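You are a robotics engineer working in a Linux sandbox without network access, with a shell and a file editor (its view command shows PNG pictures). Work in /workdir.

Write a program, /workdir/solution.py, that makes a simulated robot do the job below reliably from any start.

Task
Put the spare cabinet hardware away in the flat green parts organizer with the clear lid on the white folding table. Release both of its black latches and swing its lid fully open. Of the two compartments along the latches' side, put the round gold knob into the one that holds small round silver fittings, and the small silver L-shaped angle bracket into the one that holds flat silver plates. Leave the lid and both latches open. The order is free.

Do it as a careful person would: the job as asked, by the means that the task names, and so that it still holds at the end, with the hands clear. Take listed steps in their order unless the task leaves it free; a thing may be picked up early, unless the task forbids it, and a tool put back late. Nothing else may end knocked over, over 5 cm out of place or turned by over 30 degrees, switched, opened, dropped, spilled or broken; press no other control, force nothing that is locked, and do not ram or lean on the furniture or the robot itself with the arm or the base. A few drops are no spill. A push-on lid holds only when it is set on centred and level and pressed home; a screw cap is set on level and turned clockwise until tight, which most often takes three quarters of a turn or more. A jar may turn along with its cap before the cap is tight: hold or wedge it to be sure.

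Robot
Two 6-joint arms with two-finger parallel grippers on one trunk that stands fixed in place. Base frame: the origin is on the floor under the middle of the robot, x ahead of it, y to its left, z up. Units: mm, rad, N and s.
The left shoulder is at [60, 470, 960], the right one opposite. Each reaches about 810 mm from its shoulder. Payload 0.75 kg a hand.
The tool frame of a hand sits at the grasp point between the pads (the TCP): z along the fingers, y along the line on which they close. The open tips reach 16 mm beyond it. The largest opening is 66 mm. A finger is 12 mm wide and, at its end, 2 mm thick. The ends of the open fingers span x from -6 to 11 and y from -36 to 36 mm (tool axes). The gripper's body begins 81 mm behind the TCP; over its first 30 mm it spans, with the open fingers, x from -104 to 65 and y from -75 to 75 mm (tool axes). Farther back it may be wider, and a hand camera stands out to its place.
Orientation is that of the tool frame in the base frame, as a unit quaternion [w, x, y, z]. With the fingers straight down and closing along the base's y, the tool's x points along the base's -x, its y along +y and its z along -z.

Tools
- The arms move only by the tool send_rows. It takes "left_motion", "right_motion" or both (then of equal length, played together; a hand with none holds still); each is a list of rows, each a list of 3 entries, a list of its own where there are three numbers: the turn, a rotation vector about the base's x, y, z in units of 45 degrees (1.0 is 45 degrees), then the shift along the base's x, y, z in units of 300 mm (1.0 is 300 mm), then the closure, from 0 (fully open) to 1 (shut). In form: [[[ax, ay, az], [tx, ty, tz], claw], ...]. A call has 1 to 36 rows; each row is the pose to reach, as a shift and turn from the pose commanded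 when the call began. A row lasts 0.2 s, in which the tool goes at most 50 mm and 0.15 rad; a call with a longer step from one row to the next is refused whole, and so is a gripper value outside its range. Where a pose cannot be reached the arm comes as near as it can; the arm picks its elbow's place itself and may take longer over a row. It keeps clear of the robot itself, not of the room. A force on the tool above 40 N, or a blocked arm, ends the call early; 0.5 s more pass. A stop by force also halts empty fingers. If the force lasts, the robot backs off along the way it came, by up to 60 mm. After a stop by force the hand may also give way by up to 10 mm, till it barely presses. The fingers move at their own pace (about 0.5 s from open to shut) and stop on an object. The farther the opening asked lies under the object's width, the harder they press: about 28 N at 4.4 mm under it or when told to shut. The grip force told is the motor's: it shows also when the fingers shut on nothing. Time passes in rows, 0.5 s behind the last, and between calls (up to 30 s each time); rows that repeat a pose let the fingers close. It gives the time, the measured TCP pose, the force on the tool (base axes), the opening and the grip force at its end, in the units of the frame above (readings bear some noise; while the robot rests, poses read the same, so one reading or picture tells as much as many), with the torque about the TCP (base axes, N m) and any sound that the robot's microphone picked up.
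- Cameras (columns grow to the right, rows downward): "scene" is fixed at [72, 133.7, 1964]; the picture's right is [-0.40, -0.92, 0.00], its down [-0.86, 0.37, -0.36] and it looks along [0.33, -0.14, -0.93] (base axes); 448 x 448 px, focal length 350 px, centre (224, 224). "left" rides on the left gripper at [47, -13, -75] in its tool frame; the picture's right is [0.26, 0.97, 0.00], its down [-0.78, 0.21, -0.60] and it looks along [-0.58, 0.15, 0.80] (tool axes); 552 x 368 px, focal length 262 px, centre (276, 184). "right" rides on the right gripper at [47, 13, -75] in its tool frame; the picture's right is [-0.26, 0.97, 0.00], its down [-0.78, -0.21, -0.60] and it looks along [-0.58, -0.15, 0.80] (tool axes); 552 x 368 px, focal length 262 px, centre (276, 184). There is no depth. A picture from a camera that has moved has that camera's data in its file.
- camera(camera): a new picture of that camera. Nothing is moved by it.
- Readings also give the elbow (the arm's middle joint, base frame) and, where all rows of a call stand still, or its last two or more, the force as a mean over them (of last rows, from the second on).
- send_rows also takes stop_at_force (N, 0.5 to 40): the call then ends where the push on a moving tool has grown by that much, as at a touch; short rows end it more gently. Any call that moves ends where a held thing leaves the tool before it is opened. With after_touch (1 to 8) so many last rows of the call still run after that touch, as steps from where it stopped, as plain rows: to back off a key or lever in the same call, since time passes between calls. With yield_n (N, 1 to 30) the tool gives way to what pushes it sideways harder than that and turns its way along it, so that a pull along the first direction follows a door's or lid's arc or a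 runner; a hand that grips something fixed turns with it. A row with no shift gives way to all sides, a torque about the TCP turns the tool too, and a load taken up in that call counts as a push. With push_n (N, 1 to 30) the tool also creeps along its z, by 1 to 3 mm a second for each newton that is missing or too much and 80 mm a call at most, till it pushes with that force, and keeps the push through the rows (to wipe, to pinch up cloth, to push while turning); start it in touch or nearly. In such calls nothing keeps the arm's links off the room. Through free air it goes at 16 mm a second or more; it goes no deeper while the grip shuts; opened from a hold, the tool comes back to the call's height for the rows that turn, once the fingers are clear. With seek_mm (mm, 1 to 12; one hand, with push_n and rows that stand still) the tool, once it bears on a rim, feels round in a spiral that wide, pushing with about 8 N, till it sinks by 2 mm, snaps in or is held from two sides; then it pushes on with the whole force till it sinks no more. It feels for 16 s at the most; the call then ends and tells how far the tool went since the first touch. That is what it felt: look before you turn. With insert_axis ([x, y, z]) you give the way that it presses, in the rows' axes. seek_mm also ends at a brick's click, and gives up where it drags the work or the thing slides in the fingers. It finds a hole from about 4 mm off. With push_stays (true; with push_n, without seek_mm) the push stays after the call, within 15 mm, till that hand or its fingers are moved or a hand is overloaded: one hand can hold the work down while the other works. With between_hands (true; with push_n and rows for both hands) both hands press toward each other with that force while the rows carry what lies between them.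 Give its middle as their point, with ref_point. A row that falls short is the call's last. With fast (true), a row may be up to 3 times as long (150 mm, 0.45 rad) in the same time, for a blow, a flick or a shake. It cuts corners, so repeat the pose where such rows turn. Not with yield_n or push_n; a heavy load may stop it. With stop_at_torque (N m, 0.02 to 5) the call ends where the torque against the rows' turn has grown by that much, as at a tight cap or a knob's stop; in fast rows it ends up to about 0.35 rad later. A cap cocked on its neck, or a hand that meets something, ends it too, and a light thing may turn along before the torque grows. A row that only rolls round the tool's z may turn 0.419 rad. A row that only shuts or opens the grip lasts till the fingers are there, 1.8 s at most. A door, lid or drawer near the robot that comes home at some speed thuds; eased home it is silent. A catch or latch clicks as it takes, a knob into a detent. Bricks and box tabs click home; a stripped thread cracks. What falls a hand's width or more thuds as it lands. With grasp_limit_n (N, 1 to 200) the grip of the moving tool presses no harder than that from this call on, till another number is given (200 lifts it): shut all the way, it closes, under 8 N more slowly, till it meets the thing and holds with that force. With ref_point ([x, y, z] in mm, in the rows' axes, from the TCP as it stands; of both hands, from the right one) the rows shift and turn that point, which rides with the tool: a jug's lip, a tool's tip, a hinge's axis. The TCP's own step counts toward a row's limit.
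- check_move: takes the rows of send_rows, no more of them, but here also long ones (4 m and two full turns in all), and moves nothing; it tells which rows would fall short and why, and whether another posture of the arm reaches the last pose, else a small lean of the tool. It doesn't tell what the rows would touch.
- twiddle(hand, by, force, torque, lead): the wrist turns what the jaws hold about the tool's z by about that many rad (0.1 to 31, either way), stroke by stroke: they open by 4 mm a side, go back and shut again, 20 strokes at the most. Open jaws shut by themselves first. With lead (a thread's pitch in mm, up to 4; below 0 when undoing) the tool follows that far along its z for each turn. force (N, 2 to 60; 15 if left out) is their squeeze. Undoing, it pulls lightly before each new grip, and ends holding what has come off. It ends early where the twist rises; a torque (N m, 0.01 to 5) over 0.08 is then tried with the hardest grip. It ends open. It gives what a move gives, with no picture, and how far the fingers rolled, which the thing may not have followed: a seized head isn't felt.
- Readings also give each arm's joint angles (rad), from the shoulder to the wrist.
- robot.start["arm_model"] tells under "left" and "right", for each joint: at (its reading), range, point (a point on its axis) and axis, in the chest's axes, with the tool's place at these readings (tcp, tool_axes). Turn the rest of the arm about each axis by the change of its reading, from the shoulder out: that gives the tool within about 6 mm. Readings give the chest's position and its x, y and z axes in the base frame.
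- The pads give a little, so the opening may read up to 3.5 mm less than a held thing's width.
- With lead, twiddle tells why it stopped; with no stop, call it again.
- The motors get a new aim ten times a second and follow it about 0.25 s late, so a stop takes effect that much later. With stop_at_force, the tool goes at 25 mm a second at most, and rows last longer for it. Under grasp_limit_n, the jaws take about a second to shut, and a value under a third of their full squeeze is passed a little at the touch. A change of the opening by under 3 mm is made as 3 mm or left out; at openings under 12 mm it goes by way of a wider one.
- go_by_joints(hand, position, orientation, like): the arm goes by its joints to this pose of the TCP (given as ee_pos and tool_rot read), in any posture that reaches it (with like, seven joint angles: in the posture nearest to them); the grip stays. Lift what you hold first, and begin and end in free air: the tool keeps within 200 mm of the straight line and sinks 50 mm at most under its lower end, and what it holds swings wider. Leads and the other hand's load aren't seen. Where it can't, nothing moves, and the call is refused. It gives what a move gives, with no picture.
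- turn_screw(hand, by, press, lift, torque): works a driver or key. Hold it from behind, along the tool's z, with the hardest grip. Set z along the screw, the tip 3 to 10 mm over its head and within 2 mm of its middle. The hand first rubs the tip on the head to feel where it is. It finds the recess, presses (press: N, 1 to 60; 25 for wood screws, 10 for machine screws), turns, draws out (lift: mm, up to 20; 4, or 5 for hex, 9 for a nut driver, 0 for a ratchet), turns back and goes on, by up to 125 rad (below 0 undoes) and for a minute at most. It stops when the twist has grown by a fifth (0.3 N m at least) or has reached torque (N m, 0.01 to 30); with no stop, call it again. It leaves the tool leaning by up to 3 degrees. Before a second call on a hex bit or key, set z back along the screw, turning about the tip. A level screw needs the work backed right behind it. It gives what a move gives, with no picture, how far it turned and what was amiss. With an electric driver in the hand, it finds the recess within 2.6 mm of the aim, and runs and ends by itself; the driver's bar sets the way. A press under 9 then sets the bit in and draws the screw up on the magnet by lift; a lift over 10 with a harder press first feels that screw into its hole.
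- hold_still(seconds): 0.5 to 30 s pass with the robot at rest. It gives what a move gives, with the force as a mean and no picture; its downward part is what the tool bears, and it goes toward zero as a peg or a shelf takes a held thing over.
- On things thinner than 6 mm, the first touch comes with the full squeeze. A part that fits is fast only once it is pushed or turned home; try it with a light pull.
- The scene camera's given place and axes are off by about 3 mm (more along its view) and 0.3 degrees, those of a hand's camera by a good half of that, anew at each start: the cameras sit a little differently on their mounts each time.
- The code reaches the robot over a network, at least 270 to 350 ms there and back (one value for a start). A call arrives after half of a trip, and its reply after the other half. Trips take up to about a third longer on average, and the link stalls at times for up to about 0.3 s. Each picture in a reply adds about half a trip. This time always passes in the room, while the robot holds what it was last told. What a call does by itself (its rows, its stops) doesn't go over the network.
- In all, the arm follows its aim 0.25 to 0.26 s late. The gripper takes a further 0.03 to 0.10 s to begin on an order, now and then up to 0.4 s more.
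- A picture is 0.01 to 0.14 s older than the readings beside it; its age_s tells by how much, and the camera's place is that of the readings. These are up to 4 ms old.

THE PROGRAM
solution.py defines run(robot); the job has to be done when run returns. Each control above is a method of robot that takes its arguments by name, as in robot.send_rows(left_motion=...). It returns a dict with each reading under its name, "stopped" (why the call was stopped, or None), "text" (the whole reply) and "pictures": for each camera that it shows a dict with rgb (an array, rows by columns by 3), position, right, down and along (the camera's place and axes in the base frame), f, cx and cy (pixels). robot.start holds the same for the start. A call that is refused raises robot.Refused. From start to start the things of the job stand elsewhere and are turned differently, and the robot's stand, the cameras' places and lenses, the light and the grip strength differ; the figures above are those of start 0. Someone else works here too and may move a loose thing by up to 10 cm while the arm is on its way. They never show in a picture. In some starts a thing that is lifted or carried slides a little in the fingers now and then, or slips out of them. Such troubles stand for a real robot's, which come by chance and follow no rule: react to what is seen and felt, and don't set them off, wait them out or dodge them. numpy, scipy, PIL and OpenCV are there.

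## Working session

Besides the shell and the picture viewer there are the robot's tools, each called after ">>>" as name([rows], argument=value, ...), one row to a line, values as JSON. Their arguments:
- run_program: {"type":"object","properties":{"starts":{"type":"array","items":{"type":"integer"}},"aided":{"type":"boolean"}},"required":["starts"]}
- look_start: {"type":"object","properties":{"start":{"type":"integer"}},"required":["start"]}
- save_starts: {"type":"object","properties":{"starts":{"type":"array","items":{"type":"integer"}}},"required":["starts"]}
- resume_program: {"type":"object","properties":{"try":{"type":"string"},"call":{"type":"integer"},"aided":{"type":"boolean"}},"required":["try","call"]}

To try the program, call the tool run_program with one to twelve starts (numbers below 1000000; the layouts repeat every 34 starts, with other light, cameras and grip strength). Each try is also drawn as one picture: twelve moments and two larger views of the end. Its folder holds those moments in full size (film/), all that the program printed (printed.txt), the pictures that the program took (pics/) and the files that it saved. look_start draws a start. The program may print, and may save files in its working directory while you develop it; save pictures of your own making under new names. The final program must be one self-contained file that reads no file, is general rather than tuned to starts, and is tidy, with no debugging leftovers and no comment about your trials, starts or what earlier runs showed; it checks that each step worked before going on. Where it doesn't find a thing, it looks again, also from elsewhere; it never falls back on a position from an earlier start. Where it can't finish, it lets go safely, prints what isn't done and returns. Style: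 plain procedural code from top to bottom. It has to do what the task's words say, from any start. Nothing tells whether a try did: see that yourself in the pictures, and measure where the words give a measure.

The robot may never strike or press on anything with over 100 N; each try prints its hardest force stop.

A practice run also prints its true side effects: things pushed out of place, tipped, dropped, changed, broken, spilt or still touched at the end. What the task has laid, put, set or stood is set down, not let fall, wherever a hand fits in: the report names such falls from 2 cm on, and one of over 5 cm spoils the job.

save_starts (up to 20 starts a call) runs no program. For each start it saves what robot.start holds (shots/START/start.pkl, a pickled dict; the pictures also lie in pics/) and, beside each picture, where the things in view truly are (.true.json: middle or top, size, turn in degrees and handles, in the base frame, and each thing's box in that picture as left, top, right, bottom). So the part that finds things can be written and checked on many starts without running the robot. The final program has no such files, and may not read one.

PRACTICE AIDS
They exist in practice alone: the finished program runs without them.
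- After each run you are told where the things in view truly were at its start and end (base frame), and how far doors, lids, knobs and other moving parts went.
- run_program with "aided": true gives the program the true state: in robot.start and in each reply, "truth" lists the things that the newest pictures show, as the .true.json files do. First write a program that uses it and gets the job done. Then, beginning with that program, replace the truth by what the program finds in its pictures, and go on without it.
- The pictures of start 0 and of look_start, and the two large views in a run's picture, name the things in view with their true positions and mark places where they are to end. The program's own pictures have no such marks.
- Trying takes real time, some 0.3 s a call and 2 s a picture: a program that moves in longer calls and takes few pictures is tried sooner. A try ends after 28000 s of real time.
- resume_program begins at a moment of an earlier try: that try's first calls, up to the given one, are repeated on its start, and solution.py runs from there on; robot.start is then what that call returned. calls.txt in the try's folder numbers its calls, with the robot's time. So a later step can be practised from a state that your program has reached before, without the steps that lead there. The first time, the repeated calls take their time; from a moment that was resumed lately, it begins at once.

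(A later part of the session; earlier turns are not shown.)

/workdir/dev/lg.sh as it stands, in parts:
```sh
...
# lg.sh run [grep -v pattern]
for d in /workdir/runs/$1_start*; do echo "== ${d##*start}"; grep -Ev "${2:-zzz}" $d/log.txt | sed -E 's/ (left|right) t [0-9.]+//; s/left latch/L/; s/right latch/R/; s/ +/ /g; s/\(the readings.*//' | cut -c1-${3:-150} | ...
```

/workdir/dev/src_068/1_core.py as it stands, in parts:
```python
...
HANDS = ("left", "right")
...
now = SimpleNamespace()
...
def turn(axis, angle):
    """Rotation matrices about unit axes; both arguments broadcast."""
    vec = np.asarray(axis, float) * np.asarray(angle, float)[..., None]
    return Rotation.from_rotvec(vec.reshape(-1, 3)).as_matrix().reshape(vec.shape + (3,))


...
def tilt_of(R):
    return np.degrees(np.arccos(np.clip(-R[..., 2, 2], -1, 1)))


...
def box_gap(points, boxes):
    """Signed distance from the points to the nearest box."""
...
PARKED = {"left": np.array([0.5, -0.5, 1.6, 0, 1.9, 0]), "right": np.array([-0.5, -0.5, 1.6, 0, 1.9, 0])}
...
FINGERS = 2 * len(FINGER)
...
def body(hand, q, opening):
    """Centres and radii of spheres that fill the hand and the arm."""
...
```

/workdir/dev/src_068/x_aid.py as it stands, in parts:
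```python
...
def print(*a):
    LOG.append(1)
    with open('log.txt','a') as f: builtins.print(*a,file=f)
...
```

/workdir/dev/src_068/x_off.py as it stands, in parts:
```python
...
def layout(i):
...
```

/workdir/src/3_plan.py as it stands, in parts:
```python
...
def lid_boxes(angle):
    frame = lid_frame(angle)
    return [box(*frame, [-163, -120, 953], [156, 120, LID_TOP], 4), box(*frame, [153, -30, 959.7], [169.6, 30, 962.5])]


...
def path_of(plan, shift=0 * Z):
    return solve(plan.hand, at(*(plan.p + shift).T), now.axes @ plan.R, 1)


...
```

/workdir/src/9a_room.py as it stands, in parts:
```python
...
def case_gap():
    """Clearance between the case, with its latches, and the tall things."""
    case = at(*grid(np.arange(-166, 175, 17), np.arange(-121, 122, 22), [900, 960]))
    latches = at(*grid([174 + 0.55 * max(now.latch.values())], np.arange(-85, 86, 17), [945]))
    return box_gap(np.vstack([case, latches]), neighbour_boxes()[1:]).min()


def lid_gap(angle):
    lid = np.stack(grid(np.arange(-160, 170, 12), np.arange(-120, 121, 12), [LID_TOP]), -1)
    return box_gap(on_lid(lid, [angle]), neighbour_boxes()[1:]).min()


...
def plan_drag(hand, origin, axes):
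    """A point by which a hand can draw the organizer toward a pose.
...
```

>>> run_program(starts=[3063,1023,1057,4083,4106,4091,4104,4108,4096,4101], aided=true)

```text
start 3063: the program ran to its end; ended at 904 s after 442 calls; force stops 0; side effects: none; picture: runs/069_start3063/film.png
truly, at the start (base frame, mm): organizer left latch middle [600.0, -196.0, 957.0], turned to 0.0 degrees (shut 0.0, open 60.0); organizer right latch middle [518.0, -96.0, 957.0], turned to 0.0 degrees (shut 0.0, open 60.0); organizer lid middle [437.0, -246.0, 970.0], turned to -0.0 degrees (shut 0.0, open 105.0); brass cabinet knob middle [444.0, 15.0, 893.0], turned -28.0 degrees; angle bracket middle [345.0, 3.0, 900.0], turned -180.0 degrees; impact driver middle [430.0, -500.0, 1018.0], turned 10.0 degrees; impact driver chuck middle [509.0, -486.0, 1071.0], turned to 0.0 degrees (shut 0.0, open 360.0); impact driver battery middle [435.0, -499.0, 908.0], turned 10.0 degrees; door damper middle [390.0, -364.0, 891.0], turned 131.0 degrees; plinth clip pack middle [450.0, 390.0, 896.0], turned 0.0 degrees; green parts cup middle [370.0, 260.0, 935.0], turned -90.0 degrees; fluted dowel middle [330.0, -291.0, 889.0], turned 134.0 degrees; door damper middle [439.0, -324.0, 891.0], turned 133.0 degrees; fluted dowel middle [301.0, -254.0, 889.0], turned 127.0 degrees; twist drill bit middle [350.0, -670.0, 884.0], turned -90.0 degrees; fluted dowel middle [378.0, -251.0, 889.0], turned 133.0 degrees
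truly, at the end (base frame, mm): organizer left latch middle [566.0, -92.0, 941.0], turned to 60.0 degrees (shut 0.0, open 60.0); organizer right latch middle [457.0, -22.0, 941.0], turned to 60.0 degrees (shut 0.0, open 60.0); organizer lid middle [297.0, -392.0, 1107.0], turned to 102.7 degrees (shut 0.0, open 105.0); brass cabinet knob middle [400.0, -118.0, 897.0], turned 52.0 degrees; organizer's front right compartment top [404.0, -120.0, 884.0], turned 149.0 degrees; angle bracket middle [503.0, -181.0, 907.0], turned 143.0 degrees; organizer's front left compartment top [500.0, -182.0, 884.0], turned 149.0 degrees; impact driver middle [430.0, -500.0, 1018.0], turned 10.0 degrees; impact driver chuck middle [509.0, -486.0, 1071.0], turned to 0.0 degrees (shut 0.0, open 360.0); twist drill bit middle [350.0, -670.0, 884.0], turned -90.0 degrees; impact driver battery middle [435.0, -499.0, 908.0], turned 10.0 degrees; lid middle [600.0, -690.0, 1120.0], turned -90.0 degrees; door damper middle [408.0, -336.0, 891.0], turned 149.0 degrees; plinth clip pack middle [450.0, 390.0, 896.0], turned 0.0 degrees; fluted dowel middle [326.0, -283.0, 889.0], turned 152.0 degrees; fluted dowel middle [287.0, -256.0, 889.0], turned 145.0 degrees
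truly, parts that move: organizer left latch turns from 0 (shut) to 60 (open) degrees: 0 at the start, 0 to 60 on the way, 60 at the end; organizer right latch turns from 0 (shut) to 60 (open) degrees: 0 at the start, 0 to 60 on the way, 60 at the end; organizer lid turns from 0 (shut) to 105 (open) degrees: -0 at the start, -0 to 104.8 on the way, 102.7 at the end; impact driver chuck turns from 0 (shut) to 360 (open) degrees: 0 at the start, 0 to 0 on the way, 0 at the end; impact driver trigger slides from 0 (shut) to 8 (open) mm: -0 at the start, -0 to -0 on the way, -0 at the end; impact driver direction switch slides from 0 (shut) to 7 (open) mm: 0 at the start, 0 to 0 on the way, 0 at the end; impact driver battery release catch turns from 0 (shut) to 14 (open) degrees: -0 at the start, -0 to -0 on the way, -0 at the end
cpu 178 t 899

start 1023: the program ran to its end; ended at 661 s after 358 calls; force stops 0; side effects: none; picture: runs/069_start1023/film.png
truly, at the start (base frame, mm): organizer left latch middle [600.0, -196.0, 957.0], turned to 0.0 degrees (shut 0.0, open 60.0); organizer right latch middle [518.0, -96.0, 957.0], turned to 0.0 degrees (shut 0.0, open 60.0); organizer lid middle [437.0, -246.0, 970.0], turned to -0.0 degrees (shut 0.0, open 105.0); brass cabinet knob middle [444.0, 15.0, 893.0], turned -28.0 degrees; organizer's front right compartment top [458.0, -155.0, 884.0], turned 131.0 degrees; angle bracket middle [345.0, 3.0, 900.0], turned -180.0 degrees; organizer's front left compartment top [531.0, -243.0, 884.0], turned 131.0 degrees; impact driver middle [430.0, -500.0, 1018.0], turned 10.0 degrees; impact driver chuck middle [509.0, -486.0, 1071.0], turned to 0.0 degrees (shut 0.0, open 360.0); impact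 driver battery middle [435.0, -499.0, 908.0], turned 10.0 degrees; door damper middle [390.0, -364.0, 891.0], turned 131.0 degrees; plinth clip pack middle [450.0, 390.0, 896.0], turned 0.0 degrees; impact driver battery release catch middle [494.0, -489.0, 908.0], turned to -0.0 degrees (shut 0.0, open 14.0); green parts cup middle [370.0, 260.0, 935.0], turned -90.0 degrees; fluted dowel middle [330.0, -291.0, 889.0], turned 134.0 degrees; door damper middle [439.0, -324.0, 891.0], turned 133.0 degrees
truly, at the end (base frame, mm): organizer left latch middle [575.0, -90.0, 941.0], turned to 60.0 degrees (shut 0.0, open 60.0); organizer right latch middle [465.0, -19.0, 941.0], turned to 60.0 degrees (shut 0.0, open 60.0); organizer lid middle [304.0, -391.0, 1107.0], turned to 103.5 degrees (shut 0.0, open 105.0); brass cabinet knob middle [417.0, -120.0, 897.0], turned 48.0 degrees; organizer's front right compartment top [412.0, -117.0, 884.0], turned 149.0 degrees; angle bracket middle [514.0, -181.0, 907.0], turned 136.0 degrees; organizer's front left compartment top [508.0, -179.0, 884.0], turned 149.0 degrees; impact driver middle [430.0, -500.0, 1018.0], turned 10.0 degrees; impact driver chuck middle [509.0, -486.0, 1071.0], turned to 0.0 degrees (shut 0.0, open 360.0); twist drill bit middle [350.0, -670.0, 884.0], turned -90.0 degrees; impact driver battery middle [435.0, -499.0, 908.0], turned 10.0 degrees; impact driver battery release catch middle [494.0, -489.0, 908.0], turned to -0.0 degrees (shut 0.0, open 14.0); lid middle [600.0, -690.0, 1120.0], turned -90.0 degrees; door damper middle [415.0, -335.0, 891.0], turned 148.0 degrees; plinth clip pack middle [450.0, 390.0, 896.0], turned 0.0 degrees; fluted dowel middle [333.0, -282.0, 889.0], turned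 151.0 degrees
truly, parts that move: organizer left latch turns from 0 (shut) to 60 (open) degrees: 0 at the start, 0 to 60 on the way, 60 at the end; organizer right latch turns from 0 (shut) to 60 (open) degrees: 0 at the start, 0 to 60 on the way, 60 at the end; organizer lid turns from 0 (shut) to 105 (open) degrees: -0 at the start, -0 to 105 on the way, 103.5 at the end; impact driver chuck turns from 0 (shut) to 360 (open) degrees: 0 at the start, 0 to 0 on the way, 0 at the end; impact driver battery release catch turns from 0 (shut) to 14 (open) degrees: -0 at the start, -0 to -0 on the way, -0 at the end
cpu 119 t 656

start 1057: the program ran to its end; ended at 869 s after 426 calls; force stops 0; side effects: none; picture: runs/069_start1057/film.png
truly, at the start (base frame, mm): organizer left latch middle [600.0, -196.0, 957.0], turned to 0.0 degrees (shut 0.0, open 60.0); organizer right latch middle [518.0, -96.0, 957.0], turned to 0.0 degrees (shut 0.0, open 60.0); organizer lid middle [437.0, -246.0, 970.0], turned to -0.0 degrees (shut 0.0, open 105.0); brass cabinet knob middle [444.0, 15.0, 893.0], turned -28.0 degrees; organizer's front right compartment top [458.0, -155.0, 884.0], turned 131.0 degrees; angle bracket middle [345.0, 3.0, 900.0], turned -180.0 degrees; organizer's front left compartment top [531.0, -243.0, 884.0], turned 131.0 degrees; impact driver middle [430.0, -500.0, 1018.0], turned 10.0 degrees; impact driver chuck middle [509.0, -486.0, 1071.0], turned to 0.0 degrees (shut 0.0, open 360.0); impact driver battery middle [435.0, -499.0, 908.0], turned 10.0 degrees; door damper middle [390.0, -364.0, 891.0], turned 131.0 degrees; plinth clip pack middle [450.0, 390.0, 896.0], turned 0.0 degrees; impact driver battery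 release catch middle [494.0, -489.0, 908.0], turned to -0.0 degrees (shut 0.0, open 14.0); green parts cup middle [370.0, 260.0, 935.0], turned -90.0 degrees; fluted dowel middle [330.0, -291.0, 889.0], turned 134.0 degrees; door damper middle [439.0, -324.0, 891.0], turned 133.0 degrees
truly, at the end (base frame, mm): organizer left latch middle [570.0, -102.0, 941.0], turned to 60.0 degrees (shut 0.0, open 60.0); organizer right latch middle [460.0, -33.0, 941.0], turned to 60.0 degrees (shut 0.0, open 60.0); organizer lid middle [301.0, -407.0, 1106.0], turned to 104.1 degrees (shut 0.0, open 105.0); brass cabinet knob middle [398.0, -124.0, 897.0], turned 30.0 degrees; organizer's front right compartment top [407.0, -131.0, 884.0], turned 150.0 degrees; angle bracket middle [499.0, -192.0, 907.0], turned -22.0 degrees; organizer's front left compartment top [504.0, -192.0, 884.0], turned 150.0 degrees; impact driver middle [430.0, -500.0, 1018.0], turned 10.0 degrees; impact driver chuck middle [509.0, -486.0, 1071.0], turned to 0.0 degrees (shut 0.0, open 360.0); twist drill bit middle [350.0, -670.0, 884.0], turned -90.0 degrees; impact driver battery middle [435.0, -499.0, 908.0], turned 10.0 degrees; impact driver battery release catch middle [494.0, -489.0, 908.0], turned to -0.0 degrees (shut 0.0, open 14.0); lid middle [600.0, -690.0, 1120.0], turned -90.0 degrees; door damper middle [412.0, -349.0, 891.0], turned 151.0 degrees; fluted dowel middle [329.0, -297.0, 889.0], turned 153.0 degrees; plinth clip pack middle [450.0, 390.0, 896.0], turned 0.0 degrees
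truly, parts that move: organizer left latch turns from 0 (shut) to 60 (open) degrees: 0 at the start, 0 to 60 on the way, 60 at the end; organizer right latch turns from 0 (shut) to 60 (open) degrees: 0 at the start, 0 to 60 on the way, 60 at the end; organizer lid turns from 0 (shut) to 105 (open) degrees: -0 at the start, -0 to 105 on the way, 104.1 at the end; impact driver chuck turns from 0 (shut) to 360 (open) degrees: 0 at the start, 0 to 0 on the way, 0 at the end; impact driver battery release catch turns from 0 (shut) to 14 (open) degrees: -0 at the start, -0 to -0 on the way, -0 at the end; impact driver trigger slides from 0 (shut) to 8 (open) mm: -0 at the start, -0 to -0 on the way, -0 at the end; impact driver direction switch slides from 0 (shut) to 7 (open) mm: 0 at the start, 0 to 0 on the way, 0 at the end
cpu 159 t 862

start 4083: the program ran to its end; ended at 1407 s after 707 calls; force stops 0; side effects: none; picture: runs/069_start4083/film.png
truly, at the start (base frame, mm): organizer left latch middle [600.0, -196.0, 957.0], turned to 0.0 degrees (shut 0.0, open 60.0); organizer right latch middle [518.0, -96.0, 957.0], turned to 0.0 degrees (shut 0.0, open 60.0); organizer lid middle [437.0, -246.0, 970.0], turned to -0.0 degrees (shut 0.0, open 105.0); brass cabinet knob middle [444.0, 15.0, 893.0], turned -28.0 degrees; organizer's front right compartment top [458.0, -155.0, 884.0], turned 131.0 degrees; angle bracket middle [345.0, 3.0, 900.0], turned -180.0 degrees; impact driver middle [430.0, -500.0, 1018.0], turned 10.0 degrees; impact driver chuck middle [509.0, -486.0, 1071.0], turned to 0.0 degrees (shut 0.0, open 360.0); impact driver battery middle [435.0, -499.0, 908.0], turned 10.0 degrees; door damper middle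 [390.0, -364.0, 891.0], turned 131.0 degrees; plinth clip pack middle [450.0, 390.0, 896.0], turned 0.0 degrees; impact driver battery release catch middle [494.0, -489.0, 908.0], turned to -0.0 degrees (shut 0.0, open 14.0); green parts cup middle [370.0, 260.0, 935.0], turned -90.0 degrees; fluted dowel middle [330.0, -291.0, 889.0], turned 134.0 degrees; door damper middle [439.0, -324.0, 891.0], turned 133.0 degrees; fluted dowel middle [301.0, -254.0, 889.0], turned 127.0 degrees
truly, at the end (base frame, mm): organizer left latch middle [601.0, -84.0, 941.0], turned to 60.0 degrees (shut 0.0, open 60.0); organizer right latch middle [492.0, -13.0, 941.0], turned to 60.0 degrees (shut 0.0, open 60.0); organizer lid middle [329.0, -382.0, 1107.0], turned to 102.9 degrees (shut 0.0, open 105.0); brass cabinet knob middle [440.0, -108.0, 897.0], turned 50.0 degrees; organizer's front right compartment top [438.0, -110.0, 884.0], turned 149.0 degrees; angle bracket middle [534.0, -171.0, 907.0], turned -9.0 degrees; organizer's front left compartment top [534.0, -173.0, 884.0], turned 149.0 degrees; impact driver middle [430.0, -500.0, 1018.0], turned 10.0 degrees; impact driver chuck middle [509.0, -486.0, 1071.0], turned to 0.0 degrees (shut 0.0, open 360.0); twist drill bit middle [350.0, -670.0, 884.0], turned -90.0 degrees; impact driver battery middle [435.0, -499.0, 908.0], turned 10.0 degrees; impact driver battery release catch middle [494.0, -489.0, 908.0], turned to -0.0 degrees (shut 0.0, open 14.0); lid middle [600.0, -690.0, 1120.0], turned -90.0 degrees; plinth clip pack middle [450.0, 390.0, 896.0], turned 0.0 degrees; door damper middle [441.0, -324.0, 891.0], turned 146.0 degrees; water bottle middle [600.0, -690.0, 1001.0], turned -90.0 degrees
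truly, parts that move: organizer left latch turns from 0 (shut) to 60 (open) degrees: 0 at the start, 0 to 60 on the way, 60 at the end; organizer right latch turns from 0 (shut) to 60 (open) degrees: 0 at the start, 0 to 60 on the way, 60 at the end; organizer lid turns from 0 (shut) to 105 (open) degrees: -0 at the start, -0 to 105 on the way, 102.9 at the end; impact driver chuck turns from 0 (shut) to 360 (open) degrees: 0 at the start, 0 to 0 on the way, 0 at the end; impact driver battery release catch turns from 0 (shut) to 14 (open) degrees: -0 at the start, -0 to -0 on the way, -0 at the end
Not done: the organizer isn't back in its place.
cpu 251 t 1402

start 4106: the program ran to its end; ended at 788 s after 383 calls; force stops 0; side effects: none; picture: runs/069_start4106/film.png
truly, at the start (base frame, mm): organizer left latch middle [478.0, -144.0, 957.0], turned to 0.0 degrees (shut 0.0, open 60.0); organizer right latch middle [559.0, -43.0, 957.0], turned to 0.0 degrees (shut 0.0, open 60.0); organizer lid middle [395.0, 5.0, 970.0], turned to -0.0 degrees (shut 0.0, open 105.0); brass cabinet knob middle [364.0, 255.0, 893.0], turned -137.0 degrees; organizer's front right compartment top [489.0, 3.0, 884.0], turned 53.0 degrees; angle bracket middle [288.0, 237.0, 900.0], turned 34.0 degrees; green parts cup middle [320.0, 510.0, 935.0], turned -90.0 degrees; lid middle [550.0, -440.0, 1120.0], turned -90.0 degrees; impact driver middle [380.0, -250.0, 1018.0], turned 10.0 degrees; cam fitting middle [304.0, 496.0, 890.0], turned -88.0 degrees; cam fitting middle [336.0, 494.0, 890.0], turned -93.0 degrees; cam fitting middle [305.0, 525.0, 890.0], turned -95.0 degrees; cam fitting middle [335.0, 525.0, 890.0], turned -93.0 degrees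; carpenter pencil middle [317.0, 430.0, 883.0], turned 0.0 degrees; twist drill bit middle [300.0, -420.0, 884.0], turned -90.0 degrees; impact driver chuck middle [459.0, -236.0, 1071.0], turned to 0.0 degrees (shut 0.0, open 360.0)
truly, at the end (base frame, mm): organizer left latch middle [422.0, -157.0, 941.0], turned to 60.0 degrees (shut 0.0, open 60.0); organizer right latch middle [535.0, -91.0, 941.0], turned to 60.0 degrees (shut 0.0, open 60.0); organizer lid middle [275.0, 225.0, 1105.0], turned to 105.0 degrees (shut 0.0, open 105.0); brass cabinet knob middle [467.0, 12.0, 897.0], turned -103.0 degrees; organizer's front right compartment top [472.0, 1.0, 884.0], turned 32.0 degrees; angle bracket middle [371.0, -60.0, 907.0], turned -27.0 degrees; organizer's front left compartment top [373.0, -56.0, 884.0], turned 32.0 degrees; green parts cup middle [320.0, 510.0, 935.0], turned -90.0 degrees; cam fitting middle [305.0, 525.0, 890.0], turned -95.0 degrees; cam fitting middle [335.0, 525.0, 890.0], turned -93.0 degrees; carpenter pencil middle [318.0, 430.0, 883.0], turned 0.0 degrees; cup hinge middle [350.0, 350.0, 888.0], turned -30.0 degrees; impact driver middle [380.0, -250.0, 1018.0], turned 10.0 degrees; water bottle middle [550.0, -440.0, 1001.0], turned -90.0 degrees; hinge pack middle [510.0, 425.0, 919.0], turned 9.0 degrees; impact driver chuck middle [459.0, -236.0, 1071.0], turned to 0.0 degrees (shut 0.0, open 360.0)
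truly, parts that move: organizer left latch turns from 0 (shut) to 60 (open) degrees: 0 at the start, 0 to 60 on the way, 60 at the end; organizer right latch turns from 0 (shut) to 60 (open) degrees: 0 at the start, 0 to 60 on the way, 60 at the end; organizer lid turns from 0 (shut) to 105 (open) degrees: -0 at the start, -0 to 105 on the way, 105 at the end; impact driver chuck turns from 0 (shut) to 360 (open) degrees: 0 at the start, 0 to 0 on the way, 0 at the end; impact driver trigger slides from 0 (shut) to 8 (open) mm: -0 at the start, -0 to -0 on the way, -0 at the end; impact driver battery release catch turns from 0 (shut) to 14 (open) degrees: -0 at the start, -0 to -0 on the way, -0 at the end; impact driver direction switch slides from 0 (shut) to 7 (open) mm: 0 at the start, 0 to 0 on the way, 0 at the end; open hinge carton front flap turns from 0 (shut) to 120 (open) degrees: 61.2 at the start, 61 to 61.2 on the way, 61 at the end
cpu 177 t 782

start 4091: the program ran to its end; ended at 641 s after 315 calls; force stops 0; side effects: none; picture: runs/069_start4091/film.png
truly, at the start (base frame, mm): organizer left latch middle [328.0, -107.0, 957.0], turned to 0.0 degrees (shut 0.0, open 60.0); organizer right latch middle [457.0, -117.0, 957.0], turned to 0.0 degrees (shut 0.0, open 60.0); organizer lid middle [406.0, 45.0, 970.0], turned to -0.0 degrees (shut 0.0, open 105.0); brass cabinet knob middle [382.0, 277.0, 893.0], turned -122.0 degrees; organizer's front right compartment top [456.0, -33.0, 884.0], turned -3.0 degrees; angle bracket middle [311.0, 272.0, 900.0], turned 131.0 degrees; organizer's front left compartment top [343.0, -24.0, 884.0], turned -3.0 degrees; green parts cup middle [320.0, 510.0, 935.0], turned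 -90.0 degrees; lid middle [550.0, -440.0, 1120.0], turned -90.0 degrees; impact driver middle [380.0, -250.0, 1018.0], turned 10.0 degrees; cam fitting middle [304.0, 496.0, 890.0], turned -88.0 degrees; cam fitting middle [336.0, 494.0, 890.0], turned -93.0 degrees; cam fitting middle [305.0, 525.0, 890.0], turned -95.0 degrees; cam fitting middle [335.0, 525.0, 890.0], turned -93.0 degrees; carpenter pencil middle [317.0, 430.0, 883.0], turned 0.0 degrees; twist drill bit middle [300.0, -420.0, 884.0], turned -90.0 degrees
truly, at the end (base frame, mm): organizer left latch middle [331.0, -139.0, 941.0], turned to 60.0 degrees (shut 0.0, open 60.0); organizer right latch middle [461.0, -134.0, 941.0], turned to 60.0 degrees (shut 0.0, open 60.0); organizer lid middle [380.0, 267.0, 1105.0], turned to 105.0 degrees (shut 0.0, open 105.0); brass cabinet knob middle [447.0, -20.0, 897.0], turned 102.0 degrees; organizer's front right compartment top [448.0, -23.0, 884.0], turned 4.0 degrees; angle bracket middle [324.0, -33.0, 906.0], turned -145.0 degrees; organizer's front left compartment top [335.0, -27.0, 884.0], turned 4.0 degrees; green parts cup middle [320.0, 510.0, 935.0], turned -90.0 degrees; cam fitting middle [305.0, 525.0, 890.0], turned -95.0 degrees; cam fitting middle [335.0, 525.0, 890.0], turned -93.0 degrees; twist drill bit middle [300.0, -420.0, 884.0], turned -90.0 degrees; carpenter pencil middle [318.0, 430.0, 883.0], turned 0.0 degrees; plinth clip pack middle [400.0, 640.0, 896.0], turned 0.0 degrees; impact driver middle [380.0, -250.0, 1018.0], turned 10.0 degrees; cup hinge middle [350.0, 350.0, 888.0], turned -30.0 degrees; water bottle middle [550.0, -440.0, 1001.0], turned -90.0 degrees
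truly, parts that move: organizer left latch turns from 0 (shut) to 60 (open) degrees: 0 at the start, 0 to 60 on the way, 60 at the end; organizer right latch turns from 0 (shut) to 60 (open) degrees: 0 at the start, 0 to 60 on the way, 60 at the end; organizer lid turns from 0 (shut) to 105 (open) degrees: -0 at the start, -0 to 105 on the way, 105 at the end; impact driver chuck turns from 0 (shut) to 360 (open) degrees: 0 at the start, 0 to 0 on the way, 0 at the end; open hinge carton front flap turns from 0 (shut) to 120 (open) degrees: 62 at the start, 61.2 to 62 on the way, 61.2 at the end; open hinge carton right flap turns from 0 (shut) to 120 (open) degrees: 92 at the start, 92 to 92.1 on the way, 92.1 at the end; impact driver battery release catch turns from 0 (shut) to 14 (open) degrees: -0 at the start, -0 to -0 on the way, -0 at the end; impact driver direction switch slides from 0 (shut) to 7 (open) mm: 0 at the start, 0 to 0 on the way, 0 at the end
cpu 167 t 634

start 4104: the program ran to its end; ended at 737 s after 388 calls; force stops 0; side effects: none; picture: runs/069_start4104/film.png
truly, at the start (base frame, mm): organizer left latch middle [445.0, -142.0, 957.0], turned to 0.0 degrees (shut 0.0, open 60.0); organizer right latch middle [575.0, -130.0, 957.0], turned to 0.0 degrees (shut 0.0, open 60.0); organizer lid middle [495.0, 21.0, 970.0], turned to -0.0 degrees (shut 0.0, open 105.0); brass cabinet knob middle [496.0, 242.0, 893.0], turned 1.0 degrees; organizer's front right compartment top [559.0, -47.0, 884.0], turned 7.0 degrees; angle bracket middle [372.0, 261.0, 900.0], turned 149.0 degrees; organizer's front left compartment top [445.0, -58.0, 884.0], turned 7.0 degrees; green parts cup middle [420.0, 510.0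, 935.0], turned -90.0 degrees; twist drill bit middle [400.0, -420.0, 884.0], turned -90.0 degrees; cam fitting middle [436.0, 494.0, 890.0], turned -93.0 degrees; carpenter pencil middle [417.0, 430.0, 883.0], turned 0.0 degrees; cam fitting middle [435.0, 525.0, 890.0], turned -93.0 degrees; impact driver middle [480.0, -250.0, 1018.0], turned 10.0 degrees; cup hinge middle [450.0, 350.0, 888.0], turned -30.0 degrees; impact driver chuck middle [559.0, -236.0, 1071.0], turned to 0.0 degrees (shut 0.0, open 360.0); plinth clip pack middle [500.0, 640.0, 896.0], turned 0.0 degrees
truly, at the end (base frame, mm): organizer left latch middle [361.0, -134.0, 941.0], turned to 60.0 degrees (shut 0.0, open 60.0); organizer right latch middle [487.0, -165.0, 941.0], turned to 60.0 degrees (shut 0.0, open 60.0); organizer lid middle [521.0, 242.0, 1105.0], turned to 104.7 degrees (shut 0.0, open 105.0); brass cabinet knob middle [507.0, -58.0, 898.0], turned 7.0 degrees; organizer's front right compartment top [506.0, -55.0, 884.0], turned -12.0 degrees; angle bracket middle [395.0, -30.0, 906.0], turned -107.0 degrees; organizer's front left compartment top [396.0, -28.0, 884.0], turned -12.0 degrees; twist drill bit middle [400.0, -420.0, 884.0], turned -90.0 degrees; impact driver middle [480.0, -250.0, 1018.0], turned 10.0 degrees; cup hinge middle [450.0, 350.0, 888.0], turned -30.0 degrees
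truly, parts that move: organizer left latch turns from 0 (shut) to 60 (open) degrees: 0 at the start, 0 to 60 on the way, 60 at the end; organizer right latch turns from 0 (shut) to 60 (open) degrees: 0 at the start, 0 to 60 on the way, 60 at the end; organizer lid turns from 0 (shut) to 105 (open) degrees: -0 at the start, -0 to 104.7 on the way, 104.7 at the end; impact driver chuck turns from 0 (shut) to 360 (open) degrees: 0 at the start, 0 to 0 on the way, 0 at the end; impact driver battery release catch turns from 0 (shut) to 14 (open) degrees: -0 at the start, -0 to -0 on the way, -0 at the end; impact driver direction switch slides from 0 (shut) to 7 (open) mm: 0 at the start, 0 to 0 on the way, 0 at the end; impact driver trigger slides from 0 (shut) to 8 (open) mm: -0 at the start, -0 to -0 on the way, -0 at the end; blue drill direction switch slides from 0 (shut) to 7 (open) mm: 0 at the start, 0 to 0 on the way, 0 at the end
cpu 154 t 731

start 4108: the program ran to its end; ended at 766 s after 408 calls; force stops 0; side effects: none; picture: runs/069_start4108/film.png
truly, at the start (base frame, mm): organizer left latch middle [454.0, -121.0, 957.0], turned to 0.0 degrees (shut 0.0, open 60.0); organizer right latch middle [583.0, -107.0, 957.0], turned to 0.0 degrees (shut 0.0, open 60.0); organizer lid middle [501.0, 43.0, 970.0], turned to -0.0 degrees (shut 0.0, open 105.0); brass cabinet knob middle [505.0, 304.0, 893.0], turned 104.0 degrees; organizer's front right compartment top [566.0, -24.0, 884.0], turned 8.0 degrees; angle bracket middle [445.0, 302.0, 900.0], turned 10.0 degrees; green parts cup middle [470.0, 560.0, 935.0], turned -90.0 degrees; carpenter pencil middle [467.0, 480.0, 883.0], turned 0.0 degrees; twist drill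 bit middle [450.0, -370.0, 884.0], turned -90.0 degrees; cup hinge middle [500.0, 400.0, 888.0], turned -30.0 degrees; impact driver middle [530.0, -200.0, 1018.0], turned 10.0 degrees; plinth clip pack middle [550.0, 690.0, 896.0], turned 0.0 degrees; impact driver chuck middle [609.0, -186.0, 1071.0], turned to 0.0 degrees (shut 0.0, open 360.0); hinge pack middle [640.0, 452.0, 893.0], turned 1.0 degrees; hinge pack middle [660.0, 475.0, 919.0], turned 9.0 degrees; door damper middle [428.0, 147.0, 891.0], turned 8.0 degrees
truly, at the end (base frame, mm): organizer left latch middle [386.0, -90.0, 941.0], turned to 60.0 degrees (shut 0.0, open 60.0); organizer right latch middle [511.0, -126.0, 941.0], turned to 60.0 degrees (shut 0.0, open 60.0); organizer lid middle [560.0, 280.0, 1105.0], turned to 105.0 degrees (shut 0.0, open 105.0); brass cabinet knob middle [546.0, -21.0, 897.0], turned 11.0 degrees; organizer's front right compartment top [534.0, -17.0, 884.0], turned -14.0 degrees; angle bracket middle [419.0, 17.0, 906.0], turned 73.0 degrees; organizer's front left compartment top [424.0, 15.0, 884.0], turned -14.0 degrees; green parts cup middle [470.0, 560.0, 935.0], turned -90.0 degrees; carpenter pencil middle [468.0, 480.0, 883.0], turned 0.0 degrees; twist drill bit middle [450.0, -370.0, 884.0], turned -90.0 degrees; cup hinge middle [500.0, 400.0, 888.0], turned -30.0 degrees
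truly, parts that move: organizer left latch turns from 0 (shut) to 60 (open) degrees: 0 at the start, 0 to 60 on the way, 60 at the end; organizer right latch turns from 0 (shut) to 60 (open) degrees: 0 at the start, 0 to 60 on the way, 60 at the end; organizer lid turns from 0 (shut) to 105 (open) degrees: -0 at the start, -0 to 105 on the way, 105 at the end; impact driver chuck turns from 0 (shut) to 360 (open) degrees: 0 at the start, 0 to 0 on the way, 0 at the end; impact driver battery release catch turns from 0 (shut) to 14 (open) degrees: -0 at the start, -0 to -0 on the way, -0 at the end; open hinge carton front flap turns from 0 (shut) to 120 (open) degrees: 62 at the start, 60.9 to 62 on the way, 60.9 at the end; impact driver direction switch slides from 0 (shut) to 7 (open) mm: 0 at the start, 0 to 0 on the way, 0 at the end; impact driver trigger slides from 0 (shut) to 8 (open) mm: -0 at the start, -0 to -0 on the way, -0 at the end
cpu 165 t 760

start 4096: the program ran to its end; ended at 513 s after 272 calls; force stops 0; side effects: none; picture: runs/069_start4096/film.png
truly, at the start (base frame, mm): organizer left latch middle [571.0, 92.0, 957.0], turned to 0.0 degrees (shut 0.0, open 60.0); organizer right latch middle [441.0, 82.0, 957.0], turned to 0.0 degrees (shut 0.0, open 60.0); organizer lid middle [519.0, -70.0, 970.0], turned to -0.0 degrees (shut 0.0, open 105.0); brass cabinet knob middle [437.0, 180.0, 893.0], turned -3.0 degrees; angle bracket middle [488.0, 138.0, 900.0], turned 66.0 degrees; organizer's front left compartment top [570.0, 8.0, 884.0], turned -173.0 degrees; impact driver middle [480.0, -350.0, 1018.0], turned 10.0 degrees; impact driver direction switch middle [491.0, -352.0, 1039.0], slid to 0.0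 (shut 0.0, open 7.0); green parts cup middle [420.0, 410.0, 935.0], turned -90.0 degrees; impact driver trigger middle [513.0, -344.0, 1025.0], slid to -0.0 (shut 0.0, open 8.0); twist drill bit middle [400.0, -520.0, 884.0], turned -90.0 degrees; cam fitting middle [435.0, 425.0, 890.0], turned -93.0 degrees; impact driver chuck middle [559.0, -336.0, 1071.0], turned to 0.0 degrees (shut 0.0, open 360.0); carpenter pencil middle [417.0, 330.0, 883.0], turned 0.0 degrees; impact driver battery middle [485.0, -349.0, 908.0], turned 10.0 degrees; plinth clip pack middle [500.0, 540.0, 896.0], turned 0.0 degrees
truly, at the end (base frame, mm): organizer left latch middle [542.0, 120.0, 941.0], turned to 60.0 degrees (shut 0.0, open 60.0); organizer right latch middle [412.0, 108.0, 941.0], turned to 60.0 degrees (shut 0.0, open 60.0); organizer lid middle [513.0, -288.0, 1105.0], turned to 105.0 degrees (shut 0.0, open 105.0); brass cabinet knob middle [442.0, -2.0, 897.0], turned 109.0 degrees; organizer's front right compartment top [430.0, -2.0, 884.0], turned -173.0 degrees; angle bracket middle [535.0, 19.0, 910.0], turned 88.0 degrees; organizer's front left compartment top [544.0, 8.0, 884.0], turned -173.0 degrees; green parts cup middle [420.0, 410.0, 935.0], turned -90.0 degrees; twist drill bit middle [400.0, -520.0, 884.0], turned -90.0 degrees; impact driver middle [480.0, -350.0, 1018.0], turned 10.0 degrees; impact driver trigger middle [513.0, -344.0, 1025.0], slid to -0.0 (shut 0.0, open 8.0); impact driver chuck middle [559.0, -336.0, 1071.0], turned to 0.0 degrees (shut 0.0, open 360.0); lid middle [650.0, -540.0, 1120.0], turned -90.0 degrees; carpenter pencil middle [417.0, 330.0, 883.0], turned 0.0 degrees; impact driver battery middle [485.0, -349.0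, 908.0], turned 10.0 degrees
truly, parts that move: organizer left latch turns from 0 (shut) to 60 (open) degrees: 0 at the start, 0 to 60 on the way, 60 at the end; organizer right latch turns from 0 (shut) to 60 (open) degrees: 0 at the start, 0 to 60 on the way, 60 at the end; organizer lid turns from 0 (shut) to 105 (open) degrees: -0 at the start, -0 to 105 on the way, 105 at the end; impact driver direction switch slides from 0 (shut) to 7 (open) mm: 0 at the start, 0 to 0 on the way, 0 at the end; impact driver trigger slides from 0 (shut) to 8 (open) mm: -0 at the start, -0 to -0 on the way, -0 at the end; impact driver chuck turns from 0 (shut) to 360 (open) degrees: 0 at the start, 0 to 0 on the way, 0 at the end; impact driver battery release catch turns from 0 (shut) to 14 (open) degrees: -0 at the start, -0 to -0 on the way, -0 at the end; open hinge carton front flap turns from 0 (shut) to 120 (open) degrees: 61.9 at the start, 61.2 to 61.9 on the way, 61.2 at the end
cpu 124 t 508

start 4101: the program ran to its end; ended at 440 s after 241 calls; force stops 0; side effects: none; picture: runs/069_start4101/film.png
truly, at the start (base frame, mm): organizer left latch middle [556.0, 70.0, 957.0], turned to 0.0 degrees (shut 0.0, open 60.0); organizer right latch middle [426.0, 79.0, 957.0], turned to 0.0 degrees (shut 0.0, open 60.0); organizer lid middle [480.0, -83.0, 970.0], turned to -0.0 degrees (shut 0.0, open 105.0); brass cabinet knob middle [513.0, 168.0, 893.0], turned -27.0 degrees; organizer's front right compartment top [428.0, -5.0, 884.0], turned 178.0 degrees; angle bracket middle [454.0, 129.0, 900.0], turned -143.0 degrees; organizer's front left compartment top [542.0, -13.0, 884.0], turned 178.0 degrees; impact driver middle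 [480.0, -350.0, 1018.0], turned 10.0 degrees; green parts cup middle [420.0, 410.0, 935.0], turned -90.0 degrees; twist drill bit middle [400.0, -520.0, 884.0], turned -90.0 degrees; cam fitting middle [435.0, 425.0, 890.0], turned -93.0 degrees; impact driver chuck middle [559.0, -336.0, 1071.0], turned to 0.0 degrees (shut 0.0, open 360.0); cam fitting middle [436.0, 394.0, 890.0], turned -93.0 degrees; carpenter pencil middle [417.0, 330.0, 883.0], turned 0.0 degrees; impact driver battery middle [485.0, -349.0, 908.0], turned 10.0 degrees; plinth clip pack middle [500.0, 540.0, 896.0], turned 0.0 degrees
truly, at the end (base frame, mm): organizer left latch middle [531.0, 107.0, 941.0], turned to 60.0 degrees (shut 0.0, open 60.0); organizer right latch middle [401.0, 116.0, 941.0], turned to 60.0 degrees (shut 0.0, open 60.0); organizer lid middle [438.0, -291.0, 1105.0], turned to 104.7 degrees (shut 0.0, open 105.0); brass cabinet knob middle [399.0, 7.0, 897.0], turned 42.0 degrees; organizer's front right compartment top [402.0, 4.0, 884.0], turned 178.0 degrees; angle bracket middle [508.0, -1.0, 910.0], turned -111.0 degrees; organizer's front left compartment top [515.0, -4.0, 884.0], turned 178.0 degrees; green parts cup middle [420.0, 410.0, 935.0], turned -90.0 degrees; twist drill bit middle [400.0, -520.0, 884.0], turned -90.0 degrees; impact driver middle [480.0, -350.0, 1018.0], turned 10.0 degrees; impact driver chuck middle [559.0, -336.0, 1071.0], turned to 0.0 degrees (shut 0.0, open 360.0); lid middle [650.0, -540.0, 1120.0], turned -90.0 degrees; carpenter pencil middle [417.0, 330.0, 883.0], turned 0.0 degrees; impact driver battery middle [485.0, -349.0, 908.0], turned 10.0 degrees
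truly, parts that move: organizer left latch turns from 0 (shut) to 60 (open) degrees: 0 at the start, 0 to 60 on the way, 60 at the end; organizer right latch turns from 0 (shut) to 60 (open) degrees: 0 at the start, 0 to 60 on the way, 60 at the end; organizer lid turns from 0 (shut) to 105 (open) degrees: -0 at the start, -0 to 104.7 on the way, 104.7 at the end; impact driver chuck turns from 0 (shut) to 360 (open) degrees: 0 at the start, 0 to 0 on the way, 0 at the end; impact driver battery release catch turns from 0 (shut) to 14 (open) degrees: -0 at the start, -0 to -0 on the way, -0 at the end; impact driver direction switch slides from 0 (shut) to 7 (open) mm: 0 at the start, 0 to 0 on the way, 0 at the end; impact driver trigger slides from 0 (shut) to 8 (open) mm: -0 at the start, -0 to -0 on the way, -0 at the end
cpu 93 t 435
```

```bash
cd /workdir; f(){ sed -E 's/ (left|right) t [0-9.]+//; s/left latch/L/; s/right latch/R/; s/ +/ /g' | cut -c1-130 | awk '/^ TRUE/{printf " |%s", substr($0,6); next}{printf "\n%s",$0}'; }; grep -Ev "above|spot|sight|angles|leg|to tab" runs/069_start4083/log.txt | f | tail -75; echo; echo ======; grep -Ev "above|spot|sight|angles|leg|to tab" runs/069_start3063/log.txt | f | tail -32
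```

```text
swung 104.2 tip [-229.9 86.3 1227.2] F [-2.4, 1.3, 7.5] w 0.0  | L 60 R 60 lid 105 moved [-10.5 22. ] 55.9
 lid angle 104.16 1.00 104.16 1.00
 silver 0.68 0.09
 carry bracket right 9.90 8.00 [ 470.4 -156.2 884. 0.8]
at thing tip [254.4 39.7 887. ] F [15.1, 22.5, 1.9] w 26.9 
gripped tip [253.4 40.5 888.5] F [9.6, 15.3, -0.1] w 1.6 
put tip [ 57. -42.8 902.3] F [16.9, 13.8, -1.0] w 1.6  | L 60 R 55 lid 105 moved [-10.5 22. ] 55.9
 carry knob right 24.46 19.91 [ 356.1 -165.7 884. 2.9]
at thing tip [264.9 -50.7 893.8] F [15.3, 18.8, 7.7] w 54.1 
gripped tip [261.8 -48.1 892.3] F [15.3, 18.6, 10.9] w 28.2 
put tip [ 75.7 64.4 896.8] F [14.3, 10.9, -0.4] w 28.2  | L 60 R 55 lid 105 moved [-8.2 19.1] 55.3
 check latch -1 60.00
 latch -1 55.00
 spread -1 right 10.40 21.14
in tip [166.9 -66.5 944.6] F [-14.5, -16.5, -3.1] w 0.0 
pried tip [171.1 -67.7 949.5] F [-13.7, -19.8, 0.3] w 27.2  | L 60 R 55 lid 105 moved [-9.6 16.5] 54.7 | L 60 R 55 lid 105 moved [-9.6 16.5] 54.7
 latch -1 60.00
 check latch 1 60.00
 latch 1 55.00
 spread 1 right 1.75 8.60
in tip [166.6 63.5 944.1] F [-1.4, -2.1, -6.9] w 0.0 
pried tip [169.9 62.7 948.6] F [-9.9, -16.1, 0.3] w 28.5  | L 60 R 60 lid 105 moved [-8.8 15.8] 54.7 | L 60 R 60 lid 105 moved [-8.8 15.8] 54.7
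 latch 1 60.00
 home [ -7.6 -17.8 0. ] -54.46
 best pose 80.67 [-11.1 23.4 0. ] 6.00
 slide left [4.9 4.7 0. ] -48.46
drag tip [114.1 1.4 919.7] F [1.4, 0.6, 6.3] w 3.8 
dragged tip [152.3 20.7 919.7] F [-13.0, -20.1, 0.6] w 3.8  | L 60 R 60 lid 105 moved [-2.2 58. ] 55.3
 slide left [-33.1 -11.6 0. ] -48.91
drag tip [ -1.6 83.8 924.3] F [4.4, 2.4, 7.0] w 3.8 
dragged tip [ 29.2 77.9 923.9] F [-10.3, -13.3, 1.3] w 6.7  | L 60 R 60 lid 105 moved [ 9.1 66.7] 45.6
 slide left [-44.2 -15.1 0. ] -38.95
drag tip [ -3. 83.2 924.4] F [-1.4, 0.0, 4.9] w 3.8 
dragged tip [ 31. 74.8 924.4] F [-8.2, -15.4, 0.8] w 4.5  | L 60 R 60 lid 105 moved [25.9 71.8] 36.3
 slide left [-58.5 -16.6 0. ] -29.70
drag tip [ -2.7 36.8 920.3] F [6.5, 5.6, 9.4] w 3.8 
dragged tip [-37.4 20.1 921. ] F [12.7, 16.0, 8.8] w 3.8  | L 60 R 60 lid 105 moved [ 1.8 34.8] 32.6
 slide left [-16.6 -2.3 0. ] -26.02
drag tip [ 71.4 2.5 921.4] F [-13.3, -13.5, 0.3] w 4.5 
dragged tip [ 96.7 9.5 921.5] F [-16.4, -20.1, -0.6] w 4.5  | L 60 R 60 lid 105 moved [23.6 46.8] 38.1
 slide left [-41.1 3.6 0. ] -31.90
drag tip [ -1.9 81.9 924.9] F [4.2, 6.0, 11.5] w 3.8 
dragged tip [ 34. 74.9 924.5] F [-11.1, -16.4, 0.6] w 4.2  | L 60 R 60 lid 105 moved [41.2 53.2] 27.7
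 slide left [-59.7 -1.2 0. ] -21.60
drag tip [ -3.4 82. 922. ] F [-1.9, -1.8, 4.0] w 3.8 
dragged tip [-32.8 76.8 921.9] F [8.1, 15.5, 5.4] w 3.8  | L 60 R 60 lid 105 moved [12.6 31.9] 27.2
 slide left [-24.9 2.7 0. ] -21.15
drag tip [ -0.8 79.9 929.2] F [-1.9, -6.4, 2.6] w 3.8 
dragged tip [ 30.3 76.5 928.6] F [-10.8, -15.5, 4.4] w 4.2  | L 60 R 60 lid 105 moved [28.6 39.1] 19.3
 home [-39.2 -27.1 0. ] -18.85
 best pose 32.44 [20.1 23.4 0. ] 6.00
 slide left [-12.7 -11.5 0. ] -12.85
drag tip [ -1.3 81.9 930.3] F [-1.8, -8.7, 3.4] w 3.8 
dragged tip [ 5.8 68.3 930.1] F [-12.2, -10.7, 6.5] w 4.2  | L 60 R 60 lid 104 moved [34.5 27. ] 17.5
 slide left [-15.2 0.4 0. ] -11.27
drag tip [ -2.4 80.2 929.6] F [-0.8, -2.8, 6.2] w 3.8 
dragged tip [ -2.4 79.7 929. ] F [-9.8, -14.7, 4.9] w 4.5  | L 60 R 60 lid 104 moved [32. 27.4] 18.0
 slide left [-12.5 -0.2 0. ] -11.37
drag tip [ -0.7 79.1 929.5] F [4.1, 3.0, 10.1] w 3.8 
dragged tip [ 3.1 79. 929. ] F [-10.8, -17.3, 3.8] w 4.5  | L 60 R 60 lid 104 moved [33.7 27.6] 17.5
 slide left [-14.7 -0.8 0. ] -11.11
drag tip [ 0.6 80.5 929.7] F [5.5, 5.1, 14.1] w 3.8 
dragged tip [ 1.1 79.4 929.8] F [-10.6, -17.7, 4.9] w 4.5  | L 60 R 60 lid 104 moved [32.5 29.6] 18.0
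 slide left [-14.4 -1.6 0. ] -11.38
drag tip [ -1.2 79.3 928.1] F [3.1, 2.1, 10.4] w 3.8 
dragged tip [ -0.3 79. 928.6] F [-11.1, -13.7, 5.2] w 4.5  | L 60 R 60 lid 103 moved [31.9 28.8] 18.0
 slide left [-13.2 -2.2 0. ] -11.55
drag tip [ -1.3 80.1 929.1] F [5.3, 7.8, 11.6] w 3.8 
dragged tip [ 2.2 78.3 929.6] F [-5.9, 2.0, 13.1] w 4.5  | L 60 R 60 lid 103 moved [32.9 28.3] 17.5
 check latch -1 60.00
 check latch 1 60.00
 home [-40. -17.5 0. ] -17.09
 lid angle 103.16 1.00 102.16 1.00
Not done: the organizer isn't back in its place. | L 60 R 60 lid 103 moved [32.9 28.3] 17.5
cpu 251 t 1402
======
drag tip [114.2 1.5 921.2] F [-3.8, -5.5, 1.1] w 3.8 
dragged tip [156.2 22.9 921.4] F [-11.1, -19.9, 0.2] w 3.8  | L 60 R 60 lid 104 moved [-4.8 59.2] 54.1
 slide left [-31.5 -14.8 0. ] -48.18
drag tip [ -1.4 83.7 925.8] F [0.4, -0.5, 5.9] w 3.8 
dragged tip [ 33.5 77. 925. ] F [-10.2, -13.3, -0.4] w 4.0  | L 60 R 60 lid 104 moved [-6. 58.2] 29.5
 slide left [-20.1 -25.7 0. ] -23.45
drag tip [ -1.5 82.3 927.5] F [-0.9, -2.4, 4.7] w 3.8 
dragged tip [ 8.5 81.8 927.5] F [-4.6, -15.0, 2.9] w 4.0  | L 60 R 60 lid 105 moved [-5.9 57.5] 23.9
 slide left [-16.6 -27.8 0. ] -17.86
drag tip [ 0.6 79.4 933.3] F [1.0, -3.1, 11.4] w 3.8 
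dragged tip [ 7.8 81.6 932.5] F [-6.5, -15.2, 7.4] w 4.2  | L 60 R 60 lid 103 moved [-4.1 60.7] 21.3
 slide left [-19.7 -30.6 0. ] -15.38
drag tip [ 0.2 80.7 933.4] F [-0.9, -9.7, 7.0] w 3.6 
dragged tip [ 1.1 72.5 933.5] F [-9.3, -9.6, 8.0] w 4.2  | L 60 R 60 lid 103 moved [-3.7 51.5] 20.0
 slide left [-16. -22.9 0. ] -14.24
drag tip [ -0.2 80.4 933.5] F [0.9, 0.8, 10.6] w 3.8 
dragged tip [ 1.7 74.7 933.2] F [-10.8, -10.7, 8.5] w 4.2  | L 60 R 60 lid 103 moved [-3.3 45.8] 19.3
 slide left [-14. -17.2 0. ] -13.13
 home [-11.1 -42.9 0. ] -19.12
 best pose 32.17 [-4.5 29.8 0. ] 6.00
 slide left [ -5.6 -13.3 0. ] -13.12
drag tip [ -0.4 79.2 932.6] F [1.3, 1.9, 10.7] w 3.8 
dragged tip [ 4.4 76.9 933. ] F [-11.7, -11.0, 8.5] w 4.2  | L 60 R 60 lid 103 moved [-0.5 42.6] 18.8
 slide left [-7.6 -9.8 0. ] -12.74
drag tip [ -0.9 80.5 933.5] F [1.8, -1.0, 8.2] w 3.8 
dragged tip [ 3. 79.1 933.8] F [-8.2, -16.3, 6.9] w 4.2  | L 60 R 60 lid 103 moved [ 0.8 41.3] 18.0
 slide left [-8. -8.9 0. ] -12.11
 check latch -1 60.00
 check latch 1 60.00
 home [-13.1 -38.5 0. ] -18.15
 lid angle 102.95 1.00 101.95 1.00 | L 60 R 60 lid 103 moved [ 0.8 41.3] 18.0
cpu 178 t 899
```

```bash
cd /workdir; cat > dev/p30.py <<'E'
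exec(open('/workdir/dev/all.py').read())
note=lambda *a:None
layout(3); home=now.origin,now.axes; now.home=home
now.origin=home[0]+home[1]@[33.7,27.6,0]; now.axes=turn(Z,np.radians(17.5))@home[1]; now.lid=104; now.latch={-1:60,1:60}
now.aim={h:PARKED[h] for h in HANDS}
print('lid gap',lid_gap(105),case_gap())
goal=dict(origin=home[0]+home[1]@[20.1,23.4,0],axes=turn(Z,np.radians(6))@home[1])
for f in (1,0.3,0):
  now.firmness=f
  for h in HANDS:
    p=plan_drag(h,**goal)
    if p is None: print(h,None); continue
    q=path_of(p); c,r=body(h,q,30); g=(box_gap(c,lid_boxes(104))-r)[:,FINGERS:]
    print(f,h,round(p.cost),p.p[1],'tilt',tilt_of(now.axes@p.R[1]).round(),'way',p.way@now.axes,np.degrees([p.twist,p.spin]),'gap',g.min(1),g.argmin(1),g.shape,q[1])
E
OMP_NUM_THREADS=1 python dev/p30.py; sed -n 1,60p src/1_core.py; python - <<'E'
from PIL import Image
import glob
fs=sorted(glob.glob('/workdir/runs/069_start4083/film/*')); print(fs)
E
```

```text
lid gap 16.83870282494263 45.4963067925342
left None
right None
left None
0.3 right 28 [ -2.   91.7 940. ] tilt 30.0 way [ 2.8 -1.2 -0. ] [-3.8 -3.8] gap [27.6 27.6 27.1 26.7] [36 36 36 36] (4, 43) [ 1.   0.3  1.6 -0.6  1.3 -1.3]
left None
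0 right 35 [ -2.   91.7 940. ] tilt 30.0 way [ 2.2 -1.2 -0. ] [-0.4 -0.4] gap [27.6 27.6 27.1 26.9] [36 36 36 36] (4, 43) [ 1.   0.3  1.6 -0.6  1.3 -1.3]
"""Open the parts organizer and put the knob and the angle bracket away in it.

Lengths are in mm. The organizer's frame has its origin on the floor under the
middle of the shut lid, u pointing out of the latches' side, and v = Z x u.
"""
from contextlib import suppress
from types import SimpleNamespace

import cv2
import numpy as np
from scipy.sparse.csgraph import dijkstra
from scipy.spatial.transform import Rotation

X, Y, Z = np.eye(3)
HANDS = ("left", "right")
OTHER = {"left": "right", "right": "left"}
TABLE = 880.0
now = SimpleNamespace()


class Trouble(Exception):
    """A step could not be done."""


# ---------------------------------------------------------------- geometry

def unit(v):
    v = np.asarray(v, float)
    return v / np.linalg.norm(v, axis=-1, keepdims=True)


def norm(v):
    return np.linalg.norm(v, axis=-1)


def turn(axis, angle):
    """Rotation matrices about unit axes; both arguments broadcast."""
    vec = np.asarray(axis, float) * np.asarray(angle, float)[..., None]
    return Rotation.from_rotvec(vec.reshape(-1, 3)).as_matrix().reshape(vec.shape + (3,))


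def rotvec(R):
    return Rotation.from_matrix(R.reshape(-1, 3, 3)).as_rotvec().reshape(R.shape[:-1])


def apply(R, v):
    return np.einsum("...ij,...j->...i", R, v)


def inverse(R):
    return np.swapaxes(R, -1, -2)


def grid(*values):
    """Every combination of the values, as one flat array for each argument."""
    return [g.ravel() for g in np.meshgrid(*values, indexing="ij")]


def attitudes(most, step, rolls):
    """Tool orientations that lean up to `most` degrees from straight down."""
['/workdir/runs/069_start4083/film/00_0s.png', '/workdir/runs/069_start4083/film/01_363s.png', '/workdir/runs/069_start4083/film/02_723s.png', '/workdir/runs/069_start4083/film/03_957s.png', '/workdir/runs/069_start4083/film/04_1070s.png', '/workdir/runs/069_start4083/film/05_1165s.png', '/workdir/runs/069_start4083/film/06_1220s.png', '/workdir/runs/069_start4083/film/07_1326s.png', '/workdir/runs/069_start4083/film/08_1364s.png', '/workdir/runs/069_start4083/film/09_1402s.png', '/workdir/runs/069_start4083/film/10_1405s.png', '/workdir/runs/069_start4083/film/11_1407s.png']
```

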